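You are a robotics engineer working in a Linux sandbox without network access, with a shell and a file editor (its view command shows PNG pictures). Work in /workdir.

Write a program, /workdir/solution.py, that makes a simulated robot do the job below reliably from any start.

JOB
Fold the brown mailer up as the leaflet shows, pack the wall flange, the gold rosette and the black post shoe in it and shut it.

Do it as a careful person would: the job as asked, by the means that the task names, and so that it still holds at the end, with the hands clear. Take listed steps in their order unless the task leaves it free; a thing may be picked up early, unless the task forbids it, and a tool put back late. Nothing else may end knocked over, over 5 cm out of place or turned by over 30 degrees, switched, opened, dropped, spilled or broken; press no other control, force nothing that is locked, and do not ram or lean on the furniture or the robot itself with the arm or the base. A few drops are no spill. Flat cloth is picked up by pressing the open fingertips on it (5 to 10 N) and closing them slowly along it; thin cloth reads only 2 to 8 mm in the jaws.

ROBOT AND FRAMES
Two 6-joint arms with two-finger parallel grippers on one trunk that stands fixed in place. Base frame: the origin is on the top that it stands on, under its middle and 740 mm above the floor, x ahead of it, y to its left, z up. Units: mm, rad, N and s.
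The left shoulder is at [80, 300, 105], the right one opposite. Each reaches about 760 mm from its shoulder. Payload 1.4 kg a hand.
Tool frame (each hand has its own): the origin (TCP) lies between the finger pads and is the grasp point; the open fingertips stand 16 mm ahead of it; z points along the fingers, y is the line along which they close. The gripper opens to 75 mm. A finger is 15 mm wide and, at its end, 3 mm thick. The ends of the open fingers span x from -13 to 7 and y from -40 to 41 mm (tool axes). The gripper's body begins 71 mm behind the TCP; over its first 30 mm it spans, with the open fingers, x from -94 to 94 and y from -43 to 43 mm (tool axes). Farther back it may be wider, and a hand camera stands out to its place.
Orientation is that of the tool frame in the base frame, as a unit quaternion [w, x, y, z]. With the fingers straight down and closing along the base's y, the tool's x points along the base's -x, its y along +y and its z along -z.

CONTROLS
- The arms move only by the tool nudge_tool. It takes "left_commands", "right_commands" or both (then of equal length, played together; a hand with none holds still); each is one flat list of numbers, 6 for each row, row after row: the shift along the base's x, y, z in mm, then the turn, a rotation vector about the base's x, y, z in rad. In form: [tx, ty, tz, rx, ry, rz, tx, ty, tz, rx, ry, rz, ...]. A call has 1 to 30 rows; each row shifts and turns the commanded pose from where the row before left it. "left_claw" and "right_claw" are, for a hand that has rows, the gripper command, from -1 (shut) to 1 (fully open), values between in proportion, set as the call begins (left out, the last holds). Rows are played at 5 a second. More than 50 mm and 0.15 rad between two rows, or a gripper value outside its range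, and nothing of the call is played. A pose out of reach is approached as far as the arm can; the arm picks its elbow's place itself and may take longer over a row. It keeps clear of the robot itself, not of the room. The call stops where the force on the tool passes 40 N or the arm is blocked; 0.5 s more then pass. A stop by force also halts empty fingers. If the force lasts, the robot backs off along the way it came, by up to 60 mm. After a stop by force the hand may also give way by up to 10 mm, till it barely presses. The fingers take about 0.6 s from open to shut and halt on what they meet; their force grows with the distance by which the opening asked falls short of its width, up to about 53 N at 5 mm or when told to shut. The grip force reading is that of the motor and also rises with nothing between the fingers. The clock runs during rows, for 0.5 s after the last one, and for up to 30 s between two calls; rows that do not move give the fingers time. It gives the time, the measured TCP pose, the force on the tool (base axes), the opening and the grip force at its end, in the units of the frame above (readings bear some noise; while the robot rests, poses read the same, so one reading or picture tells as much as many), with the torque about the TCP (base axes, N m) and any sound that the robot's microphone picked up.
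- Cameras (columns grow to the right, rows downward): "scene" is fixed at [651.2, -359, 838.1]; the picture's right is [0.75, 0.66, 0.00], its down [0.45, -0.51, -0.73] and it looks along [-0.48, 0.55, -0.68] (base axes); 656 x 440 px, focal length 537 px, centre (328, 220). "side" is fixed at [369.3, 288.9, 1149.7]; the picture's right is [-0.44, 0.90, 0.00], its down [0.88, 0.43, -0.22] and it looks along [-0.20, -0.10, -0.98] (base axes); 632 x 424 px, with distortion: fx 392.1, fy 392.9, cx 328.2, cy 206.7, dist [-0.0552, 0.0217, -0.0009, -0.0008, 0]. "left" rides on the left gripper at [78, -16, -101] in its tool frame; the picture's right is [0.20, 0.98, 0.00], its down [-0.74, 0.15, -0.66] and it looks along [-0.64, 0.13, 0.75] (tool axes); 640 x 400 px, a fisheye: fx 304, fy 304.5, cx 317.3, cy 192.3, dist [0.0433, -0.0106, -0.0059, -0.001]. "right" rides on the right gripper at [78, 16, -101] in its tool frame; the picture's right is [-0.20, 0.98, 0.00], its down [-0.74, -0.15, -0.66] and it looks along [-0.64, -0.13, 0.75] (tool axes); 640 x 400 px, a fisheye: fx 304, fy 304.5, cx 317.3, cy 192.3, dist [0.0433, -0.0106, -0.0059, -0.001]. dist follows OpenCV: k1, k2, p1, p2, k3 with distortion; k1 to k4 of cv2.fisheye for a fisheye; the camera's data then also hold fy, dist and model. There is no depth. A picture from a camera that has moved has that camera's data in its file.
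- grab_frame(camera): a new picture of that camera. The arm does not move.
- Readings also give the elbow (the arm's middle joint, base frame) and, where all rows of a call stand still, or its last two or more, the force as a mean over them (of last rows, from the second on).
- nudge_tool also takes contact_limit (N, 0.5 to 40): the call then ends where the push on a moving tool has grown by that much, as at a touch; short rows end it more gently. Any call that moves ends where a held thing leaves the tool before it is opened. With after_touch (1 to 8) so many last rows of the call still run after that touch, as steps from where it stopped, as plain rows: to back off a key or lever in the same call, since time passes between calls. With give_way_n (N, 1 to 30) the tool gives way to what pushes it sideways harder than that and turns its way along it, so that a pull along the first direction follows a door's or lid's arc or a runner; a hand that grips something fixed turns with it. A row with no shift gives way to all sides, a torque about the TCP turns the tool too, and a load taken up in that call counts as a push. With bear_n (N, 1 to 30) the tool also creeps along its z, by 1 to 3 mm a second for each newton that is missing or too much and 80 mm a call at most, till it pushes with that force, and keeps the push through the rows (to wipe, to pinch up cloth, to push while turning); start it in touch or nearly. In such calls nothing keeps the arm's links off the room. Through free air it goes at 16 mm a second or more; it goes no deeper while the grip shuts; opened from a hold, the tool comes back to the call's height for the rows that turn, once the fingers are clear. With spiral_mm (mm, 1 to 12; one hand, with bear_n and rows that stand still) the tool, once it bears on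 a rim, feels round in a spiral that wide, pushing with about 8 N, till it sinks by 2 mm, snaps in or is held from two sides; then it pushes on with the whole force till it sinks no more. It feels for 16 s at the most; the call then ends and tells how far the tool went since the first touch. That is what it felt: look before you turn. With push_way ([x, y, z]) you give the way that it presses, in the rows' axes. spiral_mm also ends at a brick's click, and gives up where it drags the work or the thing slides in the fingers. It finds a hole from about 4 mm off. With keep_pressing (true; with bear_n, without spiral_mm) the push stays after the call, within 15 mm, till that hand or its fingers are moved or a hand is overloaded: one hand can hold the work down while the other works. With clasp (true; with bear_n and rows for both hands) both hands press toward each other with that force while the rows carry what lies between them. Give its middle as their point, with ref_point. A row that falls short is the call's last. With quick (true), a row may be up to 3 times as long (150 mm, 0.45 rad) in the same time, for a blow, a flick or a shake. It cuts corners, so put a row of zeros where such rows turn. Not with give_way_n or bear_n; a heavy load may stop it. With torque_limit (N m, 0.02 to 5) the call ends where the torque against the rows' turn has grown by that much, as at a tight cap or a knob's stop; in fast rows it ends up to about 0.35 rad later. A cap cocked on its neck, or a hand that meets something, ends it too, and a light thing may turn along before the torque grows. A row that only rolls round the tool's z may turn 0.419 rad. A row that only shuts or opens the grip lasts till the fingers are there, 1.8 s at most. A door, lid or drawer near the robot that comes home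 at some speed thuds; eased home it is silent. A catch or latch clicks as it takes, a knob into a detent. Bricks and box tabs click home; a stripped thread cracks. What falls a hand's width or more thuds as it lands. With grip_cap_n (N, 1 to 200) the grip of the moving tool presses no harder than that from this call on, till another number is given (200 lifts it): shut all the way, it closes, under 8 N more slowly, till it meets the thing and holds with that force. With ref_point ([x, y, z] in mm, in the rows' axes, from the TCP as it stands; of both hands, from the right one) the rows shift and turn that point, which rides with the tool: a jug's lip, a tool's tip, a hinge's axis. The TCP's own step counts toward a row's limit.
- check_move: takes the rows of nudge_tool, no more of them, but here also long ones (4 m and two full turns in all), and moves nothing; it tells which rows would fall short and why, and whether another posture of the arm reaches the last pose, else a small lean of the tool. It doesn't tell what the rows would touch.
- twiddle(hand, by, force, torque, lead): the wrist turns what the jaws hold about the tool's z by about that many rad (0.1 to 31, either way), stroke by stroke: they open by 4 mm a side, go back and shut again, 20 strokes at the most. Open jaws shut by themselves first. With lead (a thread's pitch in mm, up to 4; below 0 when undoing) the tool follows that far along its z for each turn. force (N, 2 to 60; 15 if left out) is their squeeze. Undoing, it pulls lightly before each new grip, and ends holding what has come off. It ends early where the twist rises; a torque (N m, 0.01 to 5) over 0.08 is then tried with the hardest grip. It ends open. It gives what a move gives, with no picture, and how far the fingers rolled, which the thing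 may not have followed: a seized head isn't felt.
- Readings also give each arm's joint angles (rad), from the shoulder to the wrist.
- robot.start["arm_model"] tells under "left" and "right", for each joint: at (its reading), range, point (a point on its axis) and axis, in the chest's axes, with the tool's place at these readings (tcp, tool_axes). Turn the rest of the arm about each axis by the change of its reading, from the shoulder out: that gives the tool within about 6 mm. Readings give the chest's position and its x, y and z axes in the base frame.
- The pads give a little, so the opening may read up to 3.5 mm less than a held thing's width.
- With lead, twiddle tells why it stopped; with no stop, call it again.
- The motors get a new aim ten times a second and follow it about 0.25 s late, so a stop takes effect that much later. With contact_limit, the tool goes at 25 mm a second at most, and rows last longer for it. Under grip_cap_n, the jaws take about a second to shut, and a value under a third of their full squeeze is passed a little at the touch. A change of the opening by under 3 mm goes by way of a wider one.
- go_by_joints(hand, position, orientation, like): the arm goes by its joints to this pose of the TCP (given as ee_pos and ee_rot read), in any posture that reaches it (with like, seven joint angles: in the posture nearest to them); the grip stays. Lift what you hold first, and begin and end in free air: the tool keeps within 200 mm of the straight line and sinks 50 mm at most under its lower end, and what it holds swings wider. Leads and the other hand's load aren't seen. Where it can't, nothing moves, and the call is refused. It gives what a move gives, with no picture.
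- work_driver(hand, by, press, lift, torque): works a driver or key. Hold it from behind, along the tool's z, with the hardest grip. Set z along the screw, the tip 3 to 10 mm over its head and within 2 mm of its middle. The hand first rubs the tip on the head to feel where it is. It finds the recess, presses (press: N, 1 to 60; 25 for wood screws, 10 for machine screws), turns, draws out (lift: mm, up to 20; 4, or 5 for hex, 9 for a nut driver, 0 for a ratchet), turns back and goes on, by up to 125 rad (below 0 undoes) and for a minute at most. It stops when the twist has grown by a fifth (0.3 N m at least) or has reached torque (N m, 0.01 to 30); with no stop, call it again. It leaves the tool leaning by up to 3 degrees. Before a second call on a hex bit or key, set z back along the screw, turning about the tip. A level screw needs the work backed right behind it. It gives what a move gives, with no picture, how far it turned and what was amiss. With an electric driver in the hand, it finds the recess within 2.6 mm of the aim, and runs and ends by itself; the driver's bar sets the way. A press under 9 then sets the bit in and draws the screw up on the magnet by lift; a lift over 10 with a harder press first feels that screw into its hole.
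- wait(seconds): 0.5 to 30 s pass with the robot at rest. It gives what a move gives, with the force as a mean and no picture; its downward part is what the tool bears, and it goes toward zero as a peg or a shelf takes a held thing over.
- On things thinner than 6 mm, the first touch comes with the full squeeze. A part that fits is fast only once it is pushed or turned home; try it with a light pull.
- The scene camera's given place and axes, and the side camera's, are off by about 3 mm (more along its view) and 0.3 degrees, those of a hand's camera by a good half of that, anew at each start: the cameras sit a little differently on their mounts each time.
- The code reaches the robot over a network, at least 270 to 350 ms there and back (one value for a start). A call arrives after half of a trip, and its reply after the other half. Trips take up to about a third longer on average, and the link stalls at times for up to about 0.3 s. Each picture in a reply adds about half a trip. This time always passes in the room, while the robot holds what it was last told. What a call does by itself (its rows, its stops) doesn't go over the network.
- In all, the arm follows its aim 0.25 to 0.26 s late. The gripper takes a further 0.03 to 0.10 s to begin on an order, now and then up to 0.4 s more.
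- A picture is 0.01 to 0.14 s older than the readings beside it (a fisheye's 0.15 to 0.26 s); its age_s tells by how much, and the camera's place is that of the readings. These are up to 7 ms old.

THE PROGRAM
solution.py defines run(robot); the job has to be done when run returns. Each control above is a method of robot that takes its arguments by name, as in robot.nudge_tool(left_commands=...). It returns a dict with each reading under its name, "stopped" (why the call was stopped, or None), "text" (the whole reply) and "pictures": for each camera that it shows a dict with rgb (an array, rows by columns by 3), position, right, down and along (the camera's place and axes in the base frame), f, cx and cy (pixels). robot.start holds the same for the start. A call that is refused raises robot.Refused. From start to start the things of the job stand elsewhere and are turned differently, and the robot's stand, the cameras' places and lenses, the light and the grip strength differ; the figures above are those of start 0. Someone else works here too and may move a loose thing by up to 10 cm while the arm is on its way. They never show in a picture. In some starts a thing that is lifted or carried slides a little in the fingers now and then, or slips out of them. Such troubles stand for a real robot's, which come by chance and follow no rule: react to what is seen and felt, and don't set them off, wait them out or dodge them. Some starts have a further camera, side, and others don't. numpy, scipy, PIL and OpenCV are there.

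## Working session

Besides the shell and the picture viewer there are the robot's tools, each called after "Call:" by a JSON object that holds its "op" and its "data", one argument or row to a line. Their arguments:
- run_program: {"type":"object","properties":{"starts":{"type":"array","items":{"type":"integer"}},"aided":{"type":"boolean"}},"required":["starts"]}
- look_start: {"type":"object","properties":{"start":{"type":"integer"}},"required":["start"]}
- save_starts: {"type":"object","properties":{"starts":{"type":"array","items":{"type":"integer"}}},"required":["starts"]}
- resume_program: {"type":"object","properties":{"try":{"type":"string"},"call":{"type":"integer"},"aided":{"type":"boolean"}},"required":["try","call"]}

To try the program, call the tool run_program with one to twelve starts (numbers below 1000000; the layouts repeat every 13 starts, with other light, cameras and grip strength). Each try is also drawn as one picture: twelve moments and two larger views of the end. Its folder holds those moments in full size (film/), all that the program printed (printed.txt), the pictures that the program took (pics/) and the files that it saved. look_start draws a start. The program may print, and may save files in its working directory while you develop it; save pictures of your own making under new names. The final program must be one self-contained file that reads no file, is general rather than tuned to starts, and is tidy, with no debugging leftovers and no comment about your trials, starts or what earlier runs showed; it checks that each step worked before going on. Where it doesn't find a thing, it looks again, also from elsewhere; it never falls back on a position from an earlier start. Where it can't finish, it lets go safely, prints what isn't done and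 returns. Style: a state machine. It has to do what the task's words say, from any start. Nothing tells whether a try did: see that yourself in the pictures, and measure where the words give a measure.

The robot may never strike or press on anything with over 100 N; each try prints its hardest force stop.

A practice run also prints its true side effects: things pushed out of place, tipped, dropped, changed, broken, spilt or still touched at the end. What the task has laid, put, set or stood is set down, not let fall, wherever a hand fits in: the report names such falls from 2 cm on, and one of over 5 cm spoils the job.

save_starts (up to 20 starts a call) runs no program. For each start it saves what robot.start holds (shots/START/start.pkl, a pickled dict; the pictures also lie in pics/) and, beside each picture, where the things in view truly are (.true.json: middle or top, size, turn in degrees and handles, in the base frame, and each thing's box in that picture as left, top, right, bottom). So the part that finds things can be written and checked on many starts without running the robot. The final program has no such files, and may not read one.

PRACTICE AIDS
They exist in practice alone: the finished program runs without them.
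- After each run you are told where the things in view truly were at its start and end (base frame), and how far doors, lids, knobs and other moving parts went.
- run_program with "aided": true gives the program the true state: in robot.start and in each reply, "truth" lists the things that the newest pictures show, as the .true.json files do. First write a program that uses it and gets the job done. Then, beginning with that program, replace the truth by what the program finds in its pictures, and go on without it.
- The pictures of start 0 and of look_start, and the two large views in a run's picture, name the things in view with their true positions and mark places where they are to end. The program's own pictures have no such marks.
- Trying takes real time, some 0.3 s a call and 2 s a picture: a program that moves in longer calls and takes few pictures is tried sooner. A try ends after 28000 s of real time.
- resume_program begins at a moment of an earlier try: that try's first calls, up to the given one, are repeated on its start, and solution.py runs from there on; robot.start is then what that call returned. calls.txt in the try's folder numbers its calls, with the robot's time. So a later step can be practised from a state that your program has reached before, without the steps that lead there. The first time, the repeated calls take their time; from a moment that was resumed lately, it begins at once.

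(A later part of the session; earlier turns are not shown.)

```bash
cd /workdir; sed -n 401,790p src/m6_ops.py
```

```text
                  ((233, 7, low, early, 0), (0, 20)), ((222, 42, low, early, 0), (4, 42)),
                  ((199, 78, (low + high) / 2, (early + tilt) / 2, 0), (17, 62)), ((162, 99, high, tilt, 0), (40, 86)),
                  ((118, 108, high, tilt, 68), (66, 108))]
        if not scoop:
            course = [((x, z, high, tilt, 75), (55, 160)) for x, z in ((140, 135), (118, 100))]
        course += [((82, 98, high, tilt, 68), (89, 128)), ((52, 72, 26, tilt, 62), (89, 185)),
                   ((58, 40, 17, tilt, 50), (89, 222)), ((73, 28, 8, tilt, 30), (89, 245)), ((90, 27, 1, tilt, 9), (90, 270))]
        keys = [(side_hand(s, *at), at[4], {**upright, ("outer", s): outer, ("top", s): (slope - outer) / 2, ("inner", s): (slope - outer) / 2})
                for at, (outer, slope) in course]
        keys.append((side_hand(s, 82, 27, 4, tilt, 30) @ shift((0, 0, -70)), 30, keys[-1][2]))
        ways.append(stroke(hand, keys, side_wall(s), (90 - low - high) / 6, s=s, openings=[key[1] for key in keys]))
    holds = wall_holds(world, -s) if is_locked(world.angles, -s) else back_wall_ways(world, (-s,), (90,), ((36, 50), (33, 55)), 8)
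    return Step("roll in a side wall", roll_in, [ways, holds], [{**upright, ("outer", s): a} for a in (15, 45)])


def roll_in(job, way, holder):
    """The long walls must stand within a few degrees of upright: else their ears hold the wall's top up."""
    body, world, hand, s, openings = job.body, job.world, way.hand, way.how["s"], way.how["openings"]
    if "name" in holder.how:
        lead(job, holder.hand, holder.how["name"], clasp(job, holder), {"back": 88.5}, press=6)
        job.undo.append(partial(ease_back_wall, job, holder))
        job.eyes.tracker.loosen({"back": 4, "lid": 3, holder.how["name"]: 3})
    else:
        hold_down(job, holder)
    poses, clicks = approach(job, way, openings[0], slice(-1)), body.clicks
    legs = zip(openings[1:], [blend(a, b, 4) for a, b in zip(poses, poses[1:-1])])
    for opening, alike in itertools.groupby(legs, key=lambda leg: leg[0]):
        body.move(hand, *[pose for _, leg in alike for pose in leg], opening=opening * (opening > 10), step=20, grip_cap_n=60)
    for _ in range(4):
        if body.arms[hand].opening > 10.5:
            body.grip({hand: body.arms[hand].opening + 4})
            body.grip({hand: 0})
    astride, locked = poses[-2], press_home(body, hand, poses[-2], clicks)
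    if locked:
        world.angles.update(dict.fromkeys(side_wall(s), 90.0), back=85.0)
        job.undo = [partial(withdraw, job, h) for h in (holder.hand, hand)]
    body.play({hand: [body.aim_for(hand, raised(astride, -9))]}, step=20)
    body.grip({hand: 30})
    back_off(job, hand, poses[-1] @ shift((0, 0, 75)), poses[-1])
    if not locked:
        world.angles.update({("outer", s): 52.0, ("top", s): 40.0, ("inner", s): 70.0})
        raise Setback("the tabs did not click home")
    release(job, holder)


def press_home(body, hand, astride, clicks):
    """Bear on the wall's top with the palm while the pads lightly keep its tabs in line with their slots, then let it slip down.

    Tells whether the tabs have clicked since there were so many clicks."""
    force = 33.0

    def press(opening=None):
        aim = body.aim_for(hand, Push(raised(astride, -10), -force * EZ, (13, 0, -87)))
        body.play({hand: [aim] * 5}, opening and {hand: opening}, step=10)
        return force + (-4 if body.reply["stopped"] else np.clip(34 - norm(body.arms[hand].force), -3, 4))

    for grip in (10, 10, 16, 7, 10):
        body.move(hand, *[raised(astride, -3)] * 3, opening=15)
        body.grip({hand: 0}, grip)
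        for opening in (None, None, None, 12.5):
            if body.clicks < clicks + 2:
                force = press(opening)
        if body.clicks >= clicks + 2:
            break
    press(14)
    return body.clicks > clicks


def hold_down(job, holder):
    job.body.move(holder.hand, Push(job.world.pose @ take_hold(job, holder), -10 * EZ))


def release(job, holder):
    """Take the load off a holding hand before it lets go."""
    job.body.play({holder.hand: [job.body.arms[holder.hand].q]})
    let_go(job, holder.hand, holder.how["opening"])


def flap_steps(world):
    """The steps that may come next in folding up the front wall and the back ears."""
    angles, steps = world.angles, []
    flaps = [name for name in ("front", ("back ear", 1), ("back ear", -1)) if angles[name] < 79]
    for name in flaps[:1] if "front" in flaps and sliding_holds(world) else flaps:
        onward = dict(outcome=world.having({name: 88.0}), station=LID_STATION)
        if angles[name] < 42:
            steps.append(replace(prise_step(world, name), **onward))
        if angles[name] > 12:
            steps.append(replace(crease_step(world, name, 93 if name == "front" else 91), **onward))
    return steps


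def ear_steps(world):
    """The steps that may come next in folding in the front ears and lifting the side flaps' ends off the table."""
    angles, sides = world.angles, [s for s in (1, -1) if not is_locked(world.angles, s)]
    if angles["front"] < 79 and all(angles["front ear", s] < 25 for s in (1, -1)):
        return [crease_step(world, "front", 93)]
    return ([front_ear_step(world, s, 90) for s in sides if angles["front ear", s] < 80]
            + [prise_step(world, ("inner", s)) for s in sides if flap_angle(angles, ("inner", s)) < 9 and angles["front ear", -s] >= 80])


# ------------------------------------------------------------------------------------- packing

def round_part(heading, tilt):
    """The hand round a part that stands on the origin."""
    return hand_at(vec(0, 0, 2.5 + 7.5 * sin(abs(tilt))), EZ, vec(cos(heading), sin(heading), 0), tilt)


def pick_ways(world, name, tilt):
    """Ways to take a part from where it lies; their poses are given in the base frame."""
    ways = []
    for hand, heading in itertools.product(HANDS, range(0, 360, 15)):
        pose = shift(world.parts[name]) @ round_part(heading, tilt)
        centres, radii = hand_spheres(hand, 75)
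        centres = carry(pose, centres)
        gaps = [cylinder_gap(centres, at, PARTS[other].width / 2, at[2] + PARTS[other].height) - radii
                for other, at in world.parts.items() if other != name]
        gap = min(np.min(gaps, initial=AMPLE), card_gap(world.angles, carry(inverse(world.pose), centres), radii))
        ways.append(Stroke(hand, np.array([raised(pose, 55), pose]), min(AMPLE, 8 + gap), dict(part=name)))
    return ways


def pack_step(planner, name):
    """Beside a side wall the hand leans inwards to fit, and the part comes down on its inner edge first."""
    world, part, ways = planner.world, PARTS[name], []
    x, y = part.berth
    leaning = shift((x, y, CARD)) @ turn(EY, -15 * np.sign(x), (-np.sign(x) * part.width / 2, 0, 0))
    for tilt in 29 + 0.62 * y + np.arange(-9, 4, 3):
        picks = pick_ways(world, name, tilt)
        hands = [hand for hand in HANDS if planner.rate([[pick for pick in picks if pick.hand == hand]], np.zeros((1, 3)))[0][0] > 5]
        for hand, skew in itertools.product(hands, (-8, 0, 8)):
            pose = leaning @ round_part(skew - 90, tilt)
            keys = [(raised(pose, height), part.width + 6, world.angles) for height in (85, 40, 0)]
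            ways.append(stroke(hand, keys, ("base",), part=name, tilt=tilt))
    return Step(f"pack the {name}", pack, [ways], [world.angles])


def pack(job, way):
    body, hand, name = job.body, way.hand, way.how["part"]
    pick_up(job, hand, name, way.how["tilt"])
    poses = approach(job, way, None)
    check_load(job, hand, name)
    body.move(hand, poses[1], raised(poses[2], 8), step=25)
    body.move(hand, poses[2], raised(poses[2], -3), step=6)
    check_load(job, hand, name)
    body.arms[hand].loaded = False
    job.world.parts[name] = carry(job.world.pose, vec(*PARTS[name].berth, CARD)[None])[0]
    body.grip({hand: PARTS[name].width + 6})
    body.move(hand, raised(poses[2], 10), poses[1], poses[0], step=25)


def pick_up(job, hand, name, tilt):
    body, world, planned = job.body, job.world, job.world.parts[name]
    picks = [pick for pick in pick_ways(world, name, tilt) if pick.hand == hand]
    poses = body.planner.rate([picks], np.zeros((1, 3)))[1][0][0].poses
    job.latest = (hand, poses[-1])
    body.travel(hand, poses[0], 75)
    job.eyes.confirm_part(hand, name)
    over, around = shift(world.parts[name] - planned) @ poses
    job.undo.append(partial(put_back, job, hand, name, around))
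    body.move(hand, over, raised(around, 20), around, around, step=20)
    body.grip({hand: 0}, 20)
    body.squeeze(hand, 45)
    check_load(job, hand, name)
    body.arms[hand].loaded = True
    body.move(hand, raised(around, 10), over, step=20)
    check_load(job, hand, name)


def has_load(arm, name):
    return abs(arm.opening + 1.5 - PARTS[name].width) < 6


def check_load(job, hand, name):
    if not has_load(job.body.arms[hand], name):
        raise Setback(f"the {name} is not between the pads")


def put_back(job, hand, name, around):
    """Set a part that is still held down where it came from; one that is gone has to be found again."""
    body, arm = job.body, job.body.arms[hand]
    if arm.loaded and has_load(arm, name):
        body.travel(hand, raised(around, 55))
        body.move(hand, raised(around, 10), around, raised(around, -2), step=12)
    elif job.world.holds(job.world.parts[name][None])[0] and not arm.loaded:
        return
    else:
        job.world.parts[name] = arm.pose[:3, 3] * (1, 1, 0)
    arm.loaded = False
    job.unsure.add(name)
    if norm(arm.pose[:3, 3] - around[:3, 3]) < 30:
        body.move(hand, around, around, raised(around, 55), opening=75, step=20)


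# ------------------------------------------------------------------------------------ shutting

def lid_slope(angles):
    return 180 - angles["back"] - angles["lid"]


def sloping(angles, slope):
    return {**angles, "lid": 180 - angles["back"] - slope}


def flap_is_inside(angles):
    """Whether the tuck flap's tip is behind the front wall. Outside, it would spring well forward."""
    return carry(unfold(angles)["tuck"], vec(0, 301, 0)[None])[0, 1] > -78


def lid_flap_steps(world, name, last):
    """Take the tuck flap or a wing of the upright lid by its edge and break its crease, best with the mailer held."""
    if name == "tuck":
        holds = [((32, s * 56), s * heading) for s in (1, -1) for heading in (70, 80, 90)]
    else:
        holds = [((38, name[1] * 3), -name[1] * heading) for heading in (25, 40, 55)]
    ways = []
    states = [world.having({name: a}) for a in np.linspace(world.angles[name], last, 5)]
    for hand, (spot, heading), side, lid in itertools.product(HANDS, holds, (1, -1), (0, -8)):
        course = states[:1] + [{**angles, "lid": angles["lid"] + lid} for angles in states[1:]]
        ways.append(clasping(hand, name, hold_on(name, spot, heading, side), course, penalty=-lid / 2,
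                             last=last, lid=course[-1]["lid"]))
    step = Step(f"fold the {kind(name)}", fold_lid_flap, [ways], states, -15)
    return [replace(step, roles=[ways, wall_holds(world, 1) + wall_holds(world, -1)], worth=0), step]


def fold_lid_flap(job, way, holder=None):
    name, last, lid = way.how["name"], way.how["last"], job.world.angles["lid"]
    if holder:
        hold_down(job, holder)
    hold = clasp(job, way)
    lead(job, way.hand, name, hold, {name: last, "lid": way.how["lid"]}, press=3 if holder else 7)
    job.body.wait(5)
    lead(job, way.hand, name, hold, {name: set_after(last), "lid": lid}, press=2)
    let_go(job, way.hand)
    if holder:
        release(job, holder)


def cupping(angles, name, spot, reach, opening, side, tilt, skew=0.0, gap=0.0):
    """The open hand round the outside of a crease: one fingertip on the flap, reach from the crease and at spot
    along it, the other a gap away from the flap's parent, skew farther along."""
    panel, poses, angle = PANELS[name], unfold(angles), angles[name]
    behind = np.sqrt((opening - 2) ** 2 - skew ** 2 - (reach * sin(angle) + gap) ** 2) - reach * cos(angle)
    root = panel.hinge + spot * panel.axis - CARD / 2 * EZ
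    flap = carry(poses[name], np.array([root + reach * panel.out]))[0]
    parent = carry(poses[panel.parent], np.array([root + skew * panel.axis - behind * panel.out - gap * EZ]))[0]
    up = cross(flap - parent, poses[name][:3, :3] @ panel.axis)
    camera = cross(up, flap - parent)
    return hand_at((flap + parent) / 2, up / norm(up), side * camera / norm(camera), tilt) @ shift((-7.5 * np.sign(tilt), 0, 0))


def wings_step(world):
    """Each hand holds a wing in with one fingertip and brings the lid down with the other. Once the wings are
    between the walls, the hands roll up and take the lid so low that it cannot spring back far enough to free them."""
    roles, first = [], lid_slope(world.angles)
    # the lid's slope, and where the front fingertip is: as on a wing at this angle, this far out and along
    course = [(slope, 96, 41, depth) for slope, depth in zip(np.linspace(first, 42, 4), np.linspace(12, 6, 4))]
    course += [(32, 72, 32, 6), (20, 58, 28, 6), (36, 58, 28, 6), (54, 58, 28, 6)]
    states = [sloping(world.having({("wing", s): 90 for s in (1, -1)}), slope) for slope, *_ in course]
    for hand, s in ((RIGHT, 1), (LEFT, -1)):
        name, ways = ("wing", s), []
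        for tilt, (skew, opening) in itertools.product((30, 40, 50, 60), ((0, 49), (15, 52), (25, 55))):
            poses = [cupping({**angles, name: wing}, name, -s * depth, reach, opening, -s, tilt, -s * skew)
                     for angles, (_, wing, reach, depth) in zip(states, course)]
            first, last = (unfold(angles)["lid"][:3, :3] for angles in (states[0], states[-1]))
            keys = [(shift(first @ vec(s * out, 0, -back)) @ poses[0], opening, world.angles) for out, back in ((70, 12), (35, 10))]
            keys += [(shift(first @ vec(0, 0, -3)) @ poses[0], opening, states[0])]
            keys += [(pose, opening, angles) for pose, angles in zip(poses[1:], states[1:])]
            keys += [(shift(last @ vec(s * out, 0, -15)) @ poses[-1], opening, states[-1]) for out in (10, 70)]
            ways.append(stroke(hand, keys, (name, "lid"), name=name, tilt=tilt, skew=skew, opening=opening))
        roles.append(ways)
    return Step("bring the wings in", bring_wings_in, roles, states)


def bring_wings_in(job, *ways):
    body = job.body
    for way in reversed(ways):
        approach(job, way, way.how["opening"])
    poses = {way.hand: job.world.pose @ way.poses for way in ways}
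    body.move_both({hand: path[1:2] for hand, path in poses.items()})
    body.move_both({hand: [path[2]] * 4 + list(path[3:8]) for hand, path in poses.items()}, step=8)
    body.wait(5)
    body.move_both({hand: path[8:] for hand, path in poses.items()}, step=15)
    job.world.angles.update(sloping(job.world.angles, 52) | {("wing", s): 88.0 for s in (1, -1)})


def pinning_ways(world):
    """Ways to pin the mailer to the table with the shut fingertips on a side wall's top."""
    ways = []
    for (hand, s), lean, tilt in itertools.product(((RIGHT, 1), (LEFT, -1)), (30, 40), (0, 15)):
        pose = shift((0, -36, 0)) @ side_hand(s, 94, 75.5 + 7.5 * sin(tilt), lean, tilt, 0)
        keys = [(shift((s * out, 0, up)) @ pose, 0, world.angles) for out, up in ((35, 45), (0, 0))]
        ways.append(stroke(hand, keys, [(part, s) for part in ("outer", "top", "inner", "wing", "front ear")],
                           tilt / 5 + lean / 10, press=(0, 16), s=s, lean=lean, tilt=tilt))
    return ways


def tuck_step(world):
    """The open hand cups the lid's front edge, folds the flap under and lowers its tip behind the front wall.
    Then the hand moves forward, and its rear finger presses the lid home. The lid draws the back wall upright."""
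    first, back = lid_slope(world.angles), world.angles["back"]
    # the lid's slope, the back wall's and the flap's angles, the front fingertip's reach and the rear one's gap
    course = [(first, back, world.angles["tuck"], 48, 8), (min(first, 58), back, 80, 48, 9), (min(first, 56), back, 108, 48, 8),
              (41, 88, 109, 47, 2), (32, 89, 108, 45, 0), (25, 90, 104, 38, 0), (18, 90, 99, 26, 0)]
    states = [sloping(world.having({"back": wall, "tuck": flap}), slope) for slope, wall, flap, *_ in course]
    ways = []
    for (hand, s), spot, lean in itertools.product(((RIGHT, 1), (LEFT, -1)), (0, 15, 30), (35, 42, 50)):
        poses = [cupping(angles, "tuck", s * spot, reach, 70, s, lean, gap=gap) for angles, (*_, reach, gap) in zip(states, course)]
        keys = [(raised(poses[0], height), 70, states[0]) for height in (45, 12)] + list(zip(poses[1:], [70] * 6, states[1:]))
        for slope, y in ((14, 192), (7, 205), (0, 205)):
            angles = sloping(world.having({"back": 89, "tuck": 85}), slope)
            rear = carry(unfold(angles)["lid"], vec(s * spot, y, 0)[None])[0]
            keys.append((hand_at(rear - 37 * EY, EZ, s * EX, lean) @ shift((-7.5, 0, 0)), 75, angles))
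        ways.append(stroke(hand, keys, ("tuck", "lid"), spot / 10, spot=spot, lean=lean))
    return Step("tuck the flap in", tuck_in, [ways, pinning_ways(world)], states)


def pin(job, holder):
    """Pin the mailer down by a side wall; returns what lets go of it again."""
    body, hand = job.body, holder.hand
    beside, wall = approach(job, holder, 0)
    wall = raised(wall, body.touch_down(hand, wall))
    body.move(hand, Push(wall, -16 * EZ - 2 * holder.how["s"] * job.world.pose[:3, 0]), step=15)
    return partial(body.move, hand, wall, raised(wall, 8), beside, step=20)


def tuck_in(job, way, holder):
    body, hand = job.body, way.hand
    unpin = pin(job, holder)
    poses = approach(job, way, 70)
    body.move(hand, poses[1])
    body.insist({hand: poses[2:8]})
    entered = (poses[7] - body.arms[hand].pose)[:3, 3] @ job.world.pose[:3, 1] < 6
    if entered:
        body.grip({hand: 75})
        body.move(hand, *[Push(pose, -force * EZ, (7.5, 37 * SIGN[hand], 0)) for pose, force in zip(poses[8:], (9, 8, 10))], step=8)
        body.wait(8)
    last = poses[-1] if entered else poses[7]
    body.move(hand, raised(last, 15), raised(last, 70), opening=75, step=15)
    unpin()
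    if not entered:
        raise Setback("the flap did not get behind the front wall")
    job.world.angles.update(sloping(job.world.having({"back": 89.0}), 0), tuck=83.0)


def reopen_step(world):
    """Take the flap that has stayed outside and lift the lid by it, until the flap can pass over the front wall again."""
    first, ways = lid_slope(world.angles), []
    for hand, side, spot, heading, tuck in itertools.product(HANDS, (1, -1), (-50, 0, 50), range(-90, 91, 30), (0, 20, 35)):
        states = [sloping(world.having({"tuck": world.angles["tuck"] + share * tuck}), first + share * (64 - first))
                  for share in np.linspace(0, 1, 4)]
        if abs(heading) < 70 or heading * spot > 0:
            ways.append(clasping(hand, "tuck", hold_on("tuck", (42, 1.15 * spot), heading, side), states, goal=states[-1]))
    return Step("lift the lid again", reopen, [ways, pinning_ways(world)], states)


def reopen(job, way, holder):
    unpin, angles, goal = pin(job, holder), job.world.angles, way.how["goal"]
    hold, tuck = clasp(job, way), angles["tuck"]
    lead(job, way.hand, "tuck", hold, {"lid": goal["lid"], "tuck": goal["tuck"]})
    job.body.wait(8)
    lead(job, way.hand, "tuck", hold, {"lid": goal["lid"] + 20, "tuck": tuck})
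    let_go(job, way.hand)
    unpin()


def shut_step(world):
    """Press the lid down with the shut fingertips."""
    states = [sloping(world.angles, slope) for slope in (lid_slope(world.angles), 0)]
    ways = []
    for (hand, s), heading, tilt in itertools.product(((RIGHT, 1), (LEFT, -1)), range(0, 360, 45), (0, 15, 30)):
        poses = [hand_at(carry(unfold(angles)["lid"], vec(0, 215, 0)[None])[0] + 7.5 * sin(tilt) * EZ, EZ,
                         vec(cos(heading), sin(heading), 0), tilt) for angles in states]
        keys = [(backed(poses[0], 35), 0, states[0])] + list(zip(poses, (0, 0), states))
        ways.append(stroke(hand, keys, ("tuck", "lid"), tilt / 10, press=(0, 5, 12), heading=heading, tilt=tilt))
    return Step("press the lid shut", shut, [ways], states)


def shut(job, way):
    body, hand = job.body, way.hand
    poses = approach(job, way, 0)
    body.move(hand, poses[1], Push(poses[2], -12 * EZ), step=10)
    body.wait(6)
    body.move(hand, poses[2], poses[1], poses[0], step=15)
    job.world.angles.update(sloping(job.world.angles, 0))
```

```bash
cd /workdir; cat src/m5_eyes.py src/m7_job.py; cat dev/h3.py
```

```text
# ------------------------------------------------------------------------------------- looking

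ANYWHERE = grid(range(40, 300, 16), range(-330, 331, 16), range(0, 360, 6))        # places of the mailer
NEARBY = grid(range(-132, 133, 12), range(-132, 133, 12), range(-60, 61, 6))
TABLE_MIDDLE, TABLE_REACH = vec(180, 0, 0), (240, 760)
TOUR = grid((230, 20), (560, 280, -280, -560), [0])[[0, 4, 1, 3, 7, 2]]
SURE = 0.5      # a part that fits this well is taken to be there


class Eyes:
    """Takes pictures and brings the world up to date with them."""

    def __init__(self, body, world):
        self.body, self.world = body, world
        pictures = body.robot.start["pictures"]
        self.cameras = {name: Camera(name, body.arms.get(name)) for name in pictures}
        self.mounts = {hand: View(self.cameras[hand], pictures[hand], body.arms).mount for hand in HANDS}
        self.tracker = None

    def view(self, name):
        return View(self.cameras[name], self.body.robot.grab_frame(camera=name)["pictures"][name], self.body.arms)

    def fixed_views(self):
        return [self.view(name) for name in self.cameras if name not in HANDS]

    def view_of(self, hand, points, unlike=(), steep=25):
        """Take the hand to where its camera sees these points well; returns the view from there in a list, if it got there."""
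        others = [view.q for view in unlike if view.camera.name == hand]
        pose = self.body.planner.vantage(hand, self.mounts[hand], points, others, steep)
        if pose is not None:
            with suppress(Setback):
                self.body.travel(hand, pose, None if self.body.arms[hand].loaded else 75)
                self.body.wait(0.5)
                return [self.view(hand)]
        return []

    def mailer_points(self):
        return carry(self.world.pose, card_points(self.world.angles))

    def survey(self, with_hands):
        """Find the flat blank, and learn from it how the arms and cameras truly stand."""
        tracker = self.tracker = Tracker(self.world, list(self.cameras.values()))
        self.world.place = None
        views = self.fixed_views()
        for hand in HANDS if with_hands else ():
            views += self.view_of(hand, TABLE_MIDDLE + 200 * RING)
            self.body.park(hand)
        self.world.place = TABLE_MIDDLE
        if not tracker.update(views, {}, ANYWHERE):
            self.world.place = None
            raise Setback("the mailer is not to be seen")
        for hand in HANDS:
            taken, fitted = [], 0
            for _ in range(5):
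                for view in self.view_of(hand, self.mailer_points(), taken):
                    taken.append(view)
                    if not fitted:
                        tracker.align_wrist(view)
                    fitted += tracker.update([view], {})
            self.body.park(hand)
            if fitted < 3 or not tracker.update(self.fixed_views(), {}):
                raise Setback("the mailer did not lie still for the survey")

    def look(self, hands, ranges):
        """Find the mailer again after these hands have worked on it; ranges tell what has become of some of its hinges."""
        world, tracker, ranges = self.world, self.tracker, dict(ranges)
        raised_lid = world.angles["back"] > 10
        tracker.loosen({name: 10 if name in ranges else 3 if name == "lid" and raised_lid else 2 if abs(world.angles[name]) > 5 else 0.7
                        for name in free_hinges(world.angles)})
        tracker.loosen({"place": (5, 5, 2.5), **{arm: Arm.drift for arm in self.body.arms.values()}})
        views, taken, found = [self.view(hand) for hand in hands], [], False
        for hand in (hands[0], hands[0], OTHER[hands[0]]):
            fresh = self.view_of(hand, self.mailer_points(), taken)
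            views, taken = views + fresh + (self.fixed_views() if ranges or taken or not fresh else []), taken + fresh
            if tracker.update(views, ranges) or (not found and self.find_again(views + self.fixed_views(), ranges)):
                views, found = [], True
                if not ranges:
                    return
            ranges = {name: (low - 10, high + 10) for name, (low, high) in ranges.items()}
        if not found:
            raise GiveUp("the mailer can no longer be made out")

    def find_again(self, views, ranges):
        self.tracker.loosen({"place": (20, 20, 6)})
        return self.tracker.update(views, ranges, self.world.place + NEARBY)

    def confirm(self, hand):
        """A last look before a stroke, since the mailer may have been moved while the hand was on its way."""
        tracker, views = self.tracker, [self.view(hand)]
        tracker.loosen({"place": (1.5, 1.5, 0.5), self.body.arms[hand]: Arm.drift})
        tracker.loosen({name: 1.0 for name in free_hinges(self.world.angles) if abs(self.world.angles[name]) > 5 or name == "lid"})
        if tracker.support(views)[0] < 40 or not tracker.update(views, {}):
            views += self.fixed_views()
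            if tracker.support(views)[0] > 60 and not tracker.update(views, {}):
                raise Setback("the mailer is not where it was")

    def confirm_part(self, hand, name):
        """The same for a part."""
        planned = self.world.parts[name]
        spot, fit = find_part([self.view(hand)], name, planned + grid(range(-12, 13, 4), range(-12, 13, 4), [0]))
        self.world.parts[name] = spot
        if fit < SURE - 0.05 or norm(spot - planned) > 16:
            raise Lost(name)

    def find_parts(self, names):
        """Look for parts from close by: where they were, where the fixed cameras suggest, and then all over the table.

        The flange comes last, since the others are as round as it and it has no colour of its own."""
        world, missing, taken = self.world, [name for name in (ROSETTE, SHOE, FLANGE) if name in names], []

        def search(views, name, centre, reach):
            return find_part(views, name, world.spots(centre, reach, set(world.parts) - set(missing)))

        def guesses():
            yield from [world.parts[name] for name in missing if name in world.parts]
            views = self.fixed_views()
            for _ in range(3):
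                yield search(views, missing[0], TABLE_MIDDLE, TABLE_REACH)[0]
            yield from TOUR

        for guess in guesses():
            hand = LEFT if guess[1] > 0 else RIGHT
            self.body.park(OTHER[hand])
            for view in self.view_of(hand, guess + 120 * RING, taken, 55):
                taken.append(view)
                for name in list(missing):
                    spot, fit = search([view], name, guess, 200)
                    if fit < SURE + 0.05:
                        break
                    world.parts[name] = spot
                    missing.remove(name)
            if not missing:
                return
        raise GiveUp("not to be found: the " + ", the ".join(missing))

    def sees_packed(self, hand, name):
        """Whether a part shows in the mailer."""
        world, views = self.world, [self.view(hand)]
        spots = world.spots(world.pose[:3, 3], 90, set(PARTS) - {name})
        spots = spots[world.holds(spots)]
        for tries in itertools.count():
            if find_part(views[-1:], name, spots)[1] > SURE - 0.05:
                return True
            if tries == 2:
                return False
            views += self.view_of(hand, spots[::20], views, 70)


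# ------------------------------------------------------------------------------- state machine

class State(Enum):
    SURVEY = "finding the mailer"
    FIND_PARTS = "finding the parts"
    FLAPS = "folding up the front wall and the back ears"
    BACK_WALL = "raising the back wall"
    STATION = "sliding the mailer to where both hands reach it"
    EARS = "folding in the front ears"
    SIDE_WALLS = "rolling in the side walls"
    PACK = "packing the parts"
    LID_FLAPS = "folding the tuck flap and the wings"
    WINGS = "bringing the wings in"
    TUCK = "shutting the lid"
    INSPECT = "checking that the mailer stays shut"
    DONE = "done"


MOST_VISITS = 24        # to one state
MOST_SETBACKS = 24


class Job:
    """Each state has a method of its name. That does one step, if what was last seen calls for one, and returns the next state."""

    def __init__(self, robot):
        self.world = World()
        self.body = Body(robot, self.world)
        self.eyes = Eyes(self.body, self.world)
        self.state, self.visits = State.SURVEY, Counter()
        self.setbacks = 0
        self.failures = 0       # of steps, one after the other
        self.slides = 0         # since the last other step
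        self.undo = []          # what has to be done, from last to first, if the present step fails
        self.latest = None      # the hand and the last pose of the latest stroke
        self.unsure = set()     # parts that have to be looked for again
        self.packed = []

    def run(self):
        try:
            while self.state is not State.DONE:
                self.advance()
            print("The mailer is folded, packed and shut.")
        except (GiveUp, self.body.robot.Refused) as reason:
            self.unwind()
            self.clear_hands()
            states = list(State)
            print(f"Stopped: {reason}. Not done:", "; ".join(state.value for state in states[states.index(self.state):-1]))

    def advance(self):
        self.visits[self.state] += 1
        if self.visits[self.state] > MOST_VISITS:
            raise GiveUp("no progress in " + self.state.value)
        try:
            self.state = getattr(self, self.state.name.lower())()
        except Setback as setback:
            self.recover(setback)

    # The states

    def survey(self):
        self.eyes.survey(with_hands=self.setbacks > 1)
        return State.FIND_PARTS

    def find_parts(self):
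        """The parts lie in a row along their board, which the hands and the mailer have to keep clear of."""
        self.eyes.find_parts(list(PARTS))
        row = np.array(list(self.world.parts.values()))
        middle = row.mean(0)
        x, y, _ = np.linalg.svd(row - middle)[2][0]
        self.world.board = on_table((middle[0], middle[1], np.degrees(np.arctan2(-x, y))))
        return State.FLAPS

    def flaps(self):
        return self.work_on(flap_steps(self.world), State.BACK_WALL)

    def back_wall(self):
        if self.world.angles["back"] > 30:
            return State.STATION
        if self.world.angles["back"] < 10 and flap_steps(self.world):
            return State.FLAPS
        return self.work_on([back_wall_step(self.world)])

    def station(self):
        legs = self.body.planner.way_to(MAIN_STATION) if self.slides < 3 else []
        if legs:
            self.slide(legs)
            return State.STATION
        self.slides = 0
        return State.PACK if all(is_locked(self.world.angles, s) for s in (1, -1)) else State.EARS

    def ears(self):
        return self.work_on(ear_steps(self.world), State.SIDE_WALLS)

    def side_walls(self):
        if ear_steps(self.world):
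            return State.EARS
        return self.work_on([roll_in_step(self.world, s) for s in (1, -1) if not is_locked(self.world.angles, s)], State.STATION)

    def pack(self):
        name = next((name for name in PARTS if name not in self.packed), None)
        if name is None:
            return State.LID_FLAPS
        if name in self.unsure:
            self.eyes.find_parts([name])
            self.unsure.remove(name)
        elif not self.world.holds(self.world.parts[name][None])[0]:
            self.work_on([pack_step(self.body.planner, name)])
            if name in self.unsure or not self.world.holds(self.world.parts[name][None])[0] or self.eyes.sees_packed(self.latest[0], name):
                return State.PACK
            self.unsure.add(name)
        else:
            self.packed.append(name)
        return State.PACK

    def lid_flaps(self):
        due = [(name, last) for name, last in (("tuck", 98), (("wing", 1), 95), (("wing", -1), 95)) if self.world.angles[name] < 33]
        return self.work_on(lid_flap_steps(self.world, *due[0]) if due else [], State.WINGS)

    def wings(self):
        """Wings that are between the walls keep the lid low; caught on the walls' tops, they do not."""
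        angles = self.world.angles
        inside = angles["lid"] > 33 and all(angles["wing", s] > 72 for s in (1, -1))
        return self.work_on([] if inside else [wings_step(self.world)], State.TUCK)

    def tuck(self):
        angles, slope = self.world.angles, lid_slope(self.world.angles)
        if slope < 7 and angles["tuck"] > 62:
            return State.INSPECT
        if slope > 65 or (slope > 40 and min(angles["wing", s] for s in (1, -1)) < 66):
            return State.WINGS
        if slope < 36:
            return self.work_on([shut_step(self.world) if flap_is_inside(angles) else reopen_step(self.world)])
        return self.work_on([tuck_step(self.world)])

    def inspect(self):
        self.clear_hands()
        self.body.wait(5)
        self.eyes.look([RIGHT], {"lid": (30, 100)})
        if lid_slope(self.world.angles) > 7:
            return State.TUCK
        self.clear_hands()
        return State.DONE

    # What the states have in common

    def work_on(self, steps, then=None):
        """Do the best of these steps, or slide the mailer to where it can be done; with no step left, go on to then."""
        if not steps:
            return then
        step, ways, legs = self.body.planner.choose(steps, slide=self.slides < 3)
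        if step is None:
            self.slides = 0
            self.eyes.look([HANDS[self.setbacks % 2]], {})
            raise Setback("there is no way to " + steps[0].name)
        if legs:
            self.slide(legs)
        else:
            self.slides = 0
            self.attempt(step.run, ways, step.sweep)
        return self.state

    def slide(self, legs):
        self.slides += 1
        for way, path in legs:
            self.attempt(partial(slide, path), [way])
            off = self.world.place - path[-1]
            if norm(vec(off[0], off[1], 2 * wrap(off[2]))) > 25:
                return

    def attempt(self, run, ways, sweep=()):
        """Do a step with these strokes, and look at what has come of it."""
        passed = [dict(self.world.angles)]
        self.undo, self.latest = [], None
        try:
            self.body.park(OTHER[ways[-1].hand])
            run(self, *ways)
            self.undo, self.failures = [], 0
        except Setback as setback:
            self.failures += 1
            passed += sweep
            if self.latest:
                self.body.planner.shunned.append(self.latest)
            self.recover(setback)
        passed.append(self.world.angles)
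        spans = {name: sorted(angles[name] for angles in passed) for name in free_hinges(self.world.angles)}
        ranges = {name: (span[0] - (6 if abs(span[0]) < 6 else 12), span[-1] + 20) for name, span in spans.items() if np.ptp(span) > 6}
        self.eyes.look([way.hand for way in ways], ranges)

    def recover(self, setback):
        print(f"Setback in {self.state.value}: {setback}.")
        self.unwind()
        if isinstance(setback, Lost):
            self.unsure.add(setback.name)
        self.setbacks += 1
        if self.setbacks > MOST_SETBACKS:
            raise GiveUp("too much went wrong in " + self.state.value)

    def unwind(self):
        while self.undo:
            with suppress(Setback):
                self.undo.pop()()

    def clear_hands(self):
        for hand in HANDS:
            with suppress(Setback):
                self.body.park(hand)


def run(robot):
    Job(robot).run()
"""dev harness for the whole program: logging, estimate against truth, pickles for resuming"""
import sys,traceback,os
os.environ['OMP_NUM_THREADS']='1'; os.environ['OPENBLAS_NUM_THREADS']='1'
sys.path.insert(0,'/workdir/dev')
from d import *
import d
cv2.setNumThreads(1)
LOG=open('log.txt','w'); T0=time.time()
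def log(*a): print(*a,file=LOG,flush=True)
class Stop(BaseException): pass
def tips(j,h):
    a=j.body.arms[h]; B=np.eye(4) if j.world.place is None else j.world.pose; P=inverse(B)@a.pose; t=carry(P,np.array([[0,a.opening/2,0],[0,-a.opening/2,0]]))
    f=lambda v,d=0:','.join(f'{x:.{d}f}' for x in v)
    return f"{h[0].upper()} ({f(t[0,:2])},{t[0,2]:.1f})({f(t[1,:2])},{t[1,2]:.1f}) u({f(-P[:3,2],2).replace('0.','.')}) F({f(B[:3,:3].T@a.force)}) w{a.opening:.1f} g{j.body.reply.get(h+'_grip_force',0):.0f}"
def desc(ch): return ' | '.join(f'{w.hand} m{w.merit:.0f} '+' '.join(short(v) if k=='name' else f'{k}={v:.0f}' for k,v in w.how.items() if k=='name' or np.isscalar(v) and k not in('opening','approach','thickness','span','part'))+f' {w.poses[1][:3,3].round()}' for w in ch)
def callers():
    f=sys._getframe(); N=[]
    while f:
        if '/src/' in f.f_code.co_filename and 'm5_body' not in f.f_code.co_filename or f.f_code.co_name in('travel','park'): N.append(f.f_code.co_name)
        f=f.f_back
    return '<'.join(N[:2])
class Spy:
    def __init__(s,r): s.r=r; s.n=0; s.start=dict(r.start); s.Refused=r.Refused; s.last=r.start; s.true=World(); s.seen=set(); s.tilt=0; s.job=None; s.tt={}; s.take(r.start)
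    def take(s,r):
        T=r.get('truth') or []; s.seen|=note(s.true,T)
        for t in T:
            s.tt[t['name']]=t
            if t['name']=='brown mailer': s.tilt=t['tilt']
    def __getattr__(s,n):
        def f(**k):
            if time.time()-T0>s.limit: raise Stop('wall time')
            r=getattr(s.r,n)(**k); s.n+=1; s.text=r['text']
            if 'left_ee_pos' in r: s.last=r
            if n=='nudge_tool':
                s.seen=set()
                ex={a:str(b)[:110] for a,b in r.items() if b and('out of reach' in a or a=='stopped' or 'sound' in a or 'heard' in a)}
                b=s.job.body; c=b.clicks; b.read(r); b.clicks=c; log('  .',s.n,callers(),*[tips(s.job,h) for h in HANDS if h+'_commands' in k],ex or '')
            if n=='check_move' and 'fall short' in r['text']: log('  .',s.n,r['text'][:300])
            if n=='grab_frame':
                c=k['camera']; p=r['pictures'][c]; s.take(r)
                pickle.dump(dict(cam=c,tag=callers(),pic=p,truth=r.get('truth'),read={a:b for a,b in s.last.items() if a not in('pictures','truth','text')}),open(f'p{s.n:03d}.pkl','wb'))
            return r
        return f
def state(j,tag):
    w,t=j.world,S.true
    if w.place is None: return
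    free=free_hinges(w.angles); A=[]
    for n in HINGES:
        a=w.angles[n]
        if n in S.seen and abs(a-t.angles[n])>4 and (n in free or abs(a-t.angles[n])>12): A.append(f'{short(n)}={a:.0f}/{t.angles[n]:.0f}!')
        elif abs(a)>3 and n in free: A.append(f'{short(n)}={a:.0f}'+('' if n in S.seen else '?'))
    e='' if 'base' not in S.seen else 'err %.0f,%.0f,%.1f'%(*(w.place-t.place)[:2],wrap(w.place[2]-t.place[2]))
    log(f"  = {S.n} t{S.last['time_s']:.0f} {tag} ({w.place[0]:.0f},{w.place[1]:.0f},{wrap(w.place[2]):.0f})",e,f'TILT {S.tilt}' if abs(S.tilt)>2 else '',*A)
def wrapm(cls,name,after):
    old=getattr(cls,name)
    def f(s,*a,**k):
        r=old(s,*a,**k); after(s,r,*a,**k); return r
    setattr(cls,name,f)
def _upd(s,views,ranges,places=None,old=Tracker.update):
    before=list(ranges); t=time.process_time(); snap=(s.state,s.covariance.copy(),dict(ranges),S.n)
    ok=old(s,views,ranges,places); am,tot=s.support(views,1.5)
    log('  u',S.n,''.join(v.camera.name[:2] for v in views),'ok' if ok else 'FAIL','search' if places is not None else '',f'{tot:.0f}/{am:.0f}',[short(n) for n in before] or '','left',[short(n) for n in ranges] or '',f'{time.process_time()-t:.1f}s')
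    pickle.dump(snap,open(f'u{S.n:03d}{"s" if places is not None else ""}.pkl','wb'))
    return ok
def _fp(views,name,spots,old=d.find_part):
    spot,fit=old(views,name,spots); t=S.true.parts.get(name)
    log('  p',S.n,''.join(v.camera.name[:2] for v in views),name,spot,f'{fit:.2f}','' if t is None else f'err {spot-t}'); return spot,fit
wrapm(Eyes,'look',lambda s,r,*a:state(S.job,'look'))
wrapm(Eyes,'survey',lambda s,r,**k:(state(S.job,'survey'),log('  cal',*[f'{np.degrees(a.offsets[:6])} {a.offsets[6:]}' for a in s.body.arms.values()])))
class J(Job):
    def advance(s):
        r=s.body.robot; s.body.robot=None; rep=s.body.reply; s.body.reply={k:v for k,v in rep.items() if k not in('pictures',)}; s.undo=[]
        pickle.dump(s,open(f'j{S.n:03d}.pkl','wb')); s.body.robot=r
        if s.state!=getattr(s,'old',None): log('##',S.n,s.state.name,f"t{S.last['time_s']:.0f} wall{time.time()-T0:.0f} cpu{time.process_time():.0f}"); s.old=s.state
        if s.state.name==S.until: raise Stop('until')
        if abs(S.tilt)>25: raise Stop('tipped')
        super().advance()
    def attempt(s,run,ways,sweep=()):
        if isinstance(run,partial): P=run.args[0][-1]; log('>',S.n,'slide',ways[0].hand,short(ways[0].how.get('name','wall')),f'({P[0]:.0f},{P[1]:.0f},{wrap(P[2]):.0f})')
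        else: log('>',S.n,run.__name__,f'{s.body.planner.rate([[x] for x in ways],s.world.place[None])[0][0]:.0f}',desc(ways))
        super().attempt(run,ways,sweep)
def main(robot,limit=1500,until=None,setbacks=14,resume=None,hook=None):
    global S
    d.print=lambda *a:log('!!',S.n,*a); Tracker.update=_upd; d.find_part=_fp
    S=Spy(robot); S.limit=limit; S.until=until; d.MOST_SETBACKS=setbacks
    start=int(os.getcwd().split('start')[-1].split('_')[0])
    if robot.start['time_s']<1: j=J(S)
    else:
        f=resume[start]; f=f'/workdir/runs/{f[0]:03d}_start{start}/j{f[1]:03d}.pkl'; j=pickle.load(open(f,'rb')); j.body.robot=S; S.n=resume[start][1]; S.last=j.body.reply; j.old=None; j.setbacks=0; j.visits.clear()
    S.job=j
    try:
        if hook: hook(j)
        j.run()
    except Stop as e: log('STOP',e)
    except Exception as e: log('CRASH',traceback.format_exc()[-1500:])
    log('END',S.n,j.state.name,f"t{S.last['time_s']:.0f} wall{time.time()-T0:.0f} cpu{time.process_time():.0f} setbacks {j.setbacks} rss{__import__('resource').getrusage(0).ru_maxrss//1000}")
```

```bash
cd /workdir; cat L F; ./L 081 6504 555 660 | cut -c1-260 | tail -70
```

```text
#!/bin/bash
# usage: L run start [from to]  (overview, or all lines in a range of calls)
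d=/workdir/runs/$(printf %03d $((10#$1)))_start$2; echo "--- $d"
if [ -n "$3" ]; then awk -v a=$3 -v b=${4:-9999} '{n=$2+0; if (n>=a && n<=b) print}' $d/log.txt | cut -c1-${W:-190}
else grep -vE '^  (\.|u .* ok|p )' $d/log.txt | cut -c1-${W:-170}; fi
#!/bin/bash
cd /workdir; W=${W:-260} ./L $@ | grep -v "^---" | sed 's/<attempt//; s/^  . //; s/: the force on the tool passed its limit/ F/; s/(the readings are from.*//; s/, approached as far as the arm can//' | if [ -n "$U" ]; then cat; else sed 's/ u([^)]*)//g'; fi
  . 576 press<press_home L (-104,12,10.7)(-93,12,10.6) u(-.00,-.62,.78) F(-4,-1,33) w11.1 g11 
  . 577 press<press_home L (-106,12,10.7)(-92,12,10.6) u(.00,-.62,.78) F(-1,-2,31) w13.8 g0 
  . 578 press<press_home L (-105,12,10.8)(-92,12,10.7) u(.00,-.62,.78) F(-2,-2,32) w13.2 g0 
  . 579 press<press_home L (-104,12,10.8)(-94,12,10.7) u(.00,-.62,.78) F(-3,-1,32) w10.3 g12 
  . 580 press<press_home L (-105,12,10.8)(-90,12,10.8) u(-.00,-.62,.78) F(-1,-1,31) w14.3 g0 
  . 581 roll_in<attempt L (-100,17,20.6)(-85,17,21.1) u(-.02,-.65,.76) F(1,0,4) w14.3 g0 
  . 582 roll_in<attempt L (-106,19,21.4)(-76,19,22.6) u(-.03,-.65,.76) F(0,-1,2) w30.5 g0 
  . 583 back_off<roll_in L (-114,-26,75.0)(-83,-26,77.6) u(-.06,-.64,.77) F(1,2,1) w30.8 g1 
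!! 583 Setback in rolling in the side walls: the tabs did not click home.
  . 584 withdraw<unwind L (-114,-24,74.6)(-84,-24,77.2) u(-.06,-.63,.77) F(-0,0,-0) w30.5 g0 
  . 585 withdraw<unwind L (-120,-24,74.2)(-77,-23,77.9) u(-.06,-.63,.77) F(0,-0,0) w42.7 g0 
  . 586 back_off<withdraw L (-120,-22,120.2)(-77,-21,123.9) u(-.06,-.63,.78) F(-1,-1,-1) w42.8 g0 
  . 587 lead<ease_back_wall R (94,70,54.0)(96,70,53.9) u(.03,-.12,.99) F(1,-2,2) w2.1 g55 
  . 588 withdraw<unwind R (93,72,54.5)(95,72,54.4) u(.03,-.11,.99) F(-1,2,0) w2.1 g55 
  . 589 withdraw<unwind R (81,72,54.8)(111,72,54.0) u(.03,-.11,.99) F(-0,0,0) w30.0 g0 
  . 590 back_off<withdraw R (83,75,102.8)(113,74,102.0) u(.03,-.10,.99) F(-0,-2,-2) w30.0 g0 
  . 593 travel<view_of L (-160,9,138.4)(-153,75,169.9) u(-.98,.02,.19) F(-1,2,0) w74.1 g0 
  u 597 lerilescsi ok  880/1380 ['back', 'Lo'] left  2.6s
  = 597 t1308 look (245,-83,-105) err -3,8,-0.2  front=88? back=48 RFe=90 RBe=88 Ri=24? LFe=90? LBe=88 Lo=52 Lt=38 Li=70
> 597 roll_in 11 left m13 s=-1 [-145.   16.   73.] | right m19 RBe lean=52 swing=90 up=50 [95. 65. 53.]
  . 598 travel<park L (-551,-85,146.7)(-497,-34,147.2) u(.27,-.30,.91) F(-0,-1,0) w74.1 g0 
  . 599 travel<approach R (83,64,102.9)(107,64,102.6) u(.01,-.12,.99) F(-1,1,1) w24.1 g0 
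  u 600 ri ok  171/221  left  0.2s
  . 602 get_round<clasp R (83,66,56.2)(107,66,56.0) u(.01,-.11,.99) F(-1,1,2) w24.1 g0 
  . 603 pinch<clasp R (95,66,54.1)(97,66,54.1) u(.00,-.11,.99) F(1,0,-0) w2.6 g14 
  . 604 pinch<clasp R (95,66,54.1)(97,66,54.1) u(.00,-.11,.99) F(-0,0,0) w2.6 g14 
  . 605 pinch<clasp R (93,66,54.0)(100,66,54.0) u(.00,-.11,.99) F(0,0,0) w7.0 g0 
  . 606 pinch<clasp R (95,66,54.1)(97,66,54.1) u(.00,-.11,.99) F(1,-0,-1) w1.8 g55 
  . 607 lead<roll_in R (95,29,46.4)(97,29,46.4) u(.03,-.73,.69) F(-1,0,6) w1.8 g55 
  . 608 travel<approach L (-194,19,79.7)(-141,20,132.2) u(-.55,-.64,.55) F(-1,2,1) w74.1 g0 
  . 609 travel<approach L (-192,17,83.8)(-140,16,136.4) u(-.55,-.64,.54) F(-0,2,1) w74.1 g0 
  u 610 le ok  125/107  left  0.1s
  . 612 roll_in<attempt L (-169,14,50.8)(-117,14,103.4) u(-.55,-.64,.54) F(-0,2,1) w74.1 g0 
  . 613 roll_in<attempt L (-131,13,49.4)(-83,13,97.0) u(-.54,-.64,.55) F(-2,-1,-0) w67.6 g0 
  . 614 roll_in<attempt L (-111,15,46.0)(-56,16,72.9) u(-.33,-.65,.69) F(-3,-1,1) w61.7 g0 
  . 615 roll_in<attempt L (-105,17,31.1)(-58,17,46.3) u(-.23,-.66,.72) F(-2,-0,2) w49.7 g1 
  . 616 roll_in<attempt L (-102,16,28.3)(-72,16,32.7) u(-.11,-.66,.75) F(-2,-2,0) w29.8 g0 
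  . 617 roll_in<attempt L (-100,15,28.4)(-92,15,28.5) u(-.01,-.65,.76) F(-1,-1,-0) w8.2 g55 
  . 618 press<press_home L (-105,6,10.3)(-92,6,10.2) u(-.00,-.62,.79) F(-0,-1,29) w13.2 g0 
  . 619 press<press_home L (-105,6,10.1)(-92,6,10.0) u(-.00,-.62,.79) F(-0,-1,32) w13.2 g0 
  . 620 press<press_home L (-104,5,10.2)(-93,5,10.2) u(-.00,-.62,.79) F(-2,-1,34) w11.6 g9 
  . 621 press<press_home L (-105,5,10.5)(-92,5,10.5) u(.00,-.62,.79) F(-1,-1,31) w13.0 g0 
  . 622 press<press_home L (-105,5,10.3)(-92,5,10.3) u(.00,-.62,.79) F(-1,-2,31) w13.0 g1 
  . 623 press<press_home L (-104,5,10.2)(-93,5,10.1) u(-.00,-.62,.79) F(-1,-0,34) w11.1 g9 
  . 624 press<press_home L (-106,6,10.8)(-93,6,10.7) u(.01,-.62,.78) F(-1,-1,30) w13.2 g1 
  . 625 press<press_home L (-106,6,10.6)(-93,6,10.5) u(.00,-.62,.78) F(-2,-2,31) w13.1 g1 
  . 626 press<press_home L (-104,6,10.5)(-93,6,10.5) u(-.00,-.62,.78) F(-2,-1,33) w11.0 g10 
  . 627 press<press_home L (-106,6,10.8)(-92,6,10.7) u(.00,-.62,.78) F(1,-1,32) w14.1 g1 
  . 628 press<press_home L (-106,6,10.7)(-89,6,10.7) u(.00,-.62,.78) F(0,0,31) w17.1 g1 
  . 629 press<press_home L (-104,5,10.4)(-93,5,10.4) u(-.01,-.62,.79) F(-2,-2,31) w11.5 g8 
  . 630 press<press_home L (-105,5,10.5)(-91,5,10.5) u(-.00,-.62,.78) F(-2,-1,32) w14.0 g1 
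  . 631 roll_in<attempt L (-101,12,21.1)(-87,12,21.4) u(-.02,-.65,.76) F(1,-0,1) w14.0 g0 
  . 632 roll_in<attempt L (-107,13,21.6)(-78,13,22.3) u(-.02,-.65,.76) F(0,-0,0) w29.8 g0 
  . 633 back_off<roll_in L (-115,-30,76.5)(-85,-30,78.8) u(-.06,-.64,.76) F(-1,-0,-1) w29.8 g0 
!! 633 Setback in rolling in the side walls: the tabs did not click home.
  . 634 withdraw<unwind L (-114,-31,77.5)(-85,-31,79.8) u(-.06,-.64,.76) F(0,1,0) w29.8 g0 
  . 635 withdraw<unwind L (-121,-31,76.7)(-79,-31,79.9) u(-.06,-.64,.76) F(0,1,0) w42.0 g0 
  . 636 back_off<withdraw L (-121,-34,124.3)(-79,-33,127.5) u(-.06,-.64,.76) F(1,2,0) w42.0 g0 
  . 637 lead<ease_back_wall R (94,68,54.2)(96,68,54.2) u(.03,-.11,.99) F(-0,-0,1) w1.8 g54 
  . 638 withdraw<unwind R (95,70,54.6)(96,70,54.5) u(.03,-.11,.99) F(0,-1,-1) w1.8 g54 
  . 639 withdraw<unwind R (77,75,56.5)(107,75,55.1) u(.04,-.13,.99) F(-1,1,-2) w30.3 g0 
  . 640 back_off<withdraw R (92,82,103.2)(122,82,101.8) u(.04,-.12,.99) F(-0,-1,-2) w30.3 g0 
  . 643 travel<view_of L (-155,-2,139.0)(-150,65,170.9) u(-.98,-.01,.20) F(-3,2,-1) w74.7 g0 
  . 644 travel<view_of L (-160,-2,140.4)(-155,66,171.4) u(-.98,-.01,.19) F(2,-2,0) w74.7 g0 
  u 648 lerilescsi FAIL  -861/1391 ['back', 'Lo'] left ['back', 'Lo'] 3.6s
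  u 650 lerilescsiscsi FAIL search -1131/1912 ['back', 'Lo'] left ['back', 'Lo'] 6.6s
  . 651 travel<view_of L (-141,-63,199.3)(-143,-2,242.3) u(-.81,-.35,.47) F(0,0,1) w74.7 g0 
  u 655 lerilescsilescsi FAIL  -1516/2452 ['back', 'Lo'] left ['back', 'Lo'] 4.2s
  u 657 lerilescsilescsiscsi FAIL search -1834/3127 ['back', 'Lo'] left ['back', 'Lo'] 9.0s
  . 658 travel<view_of R (46,12,198.4)(-28,-1,194.1) u(.06,-.57,.82) F(-1,0,1) w74.8 g0 
```

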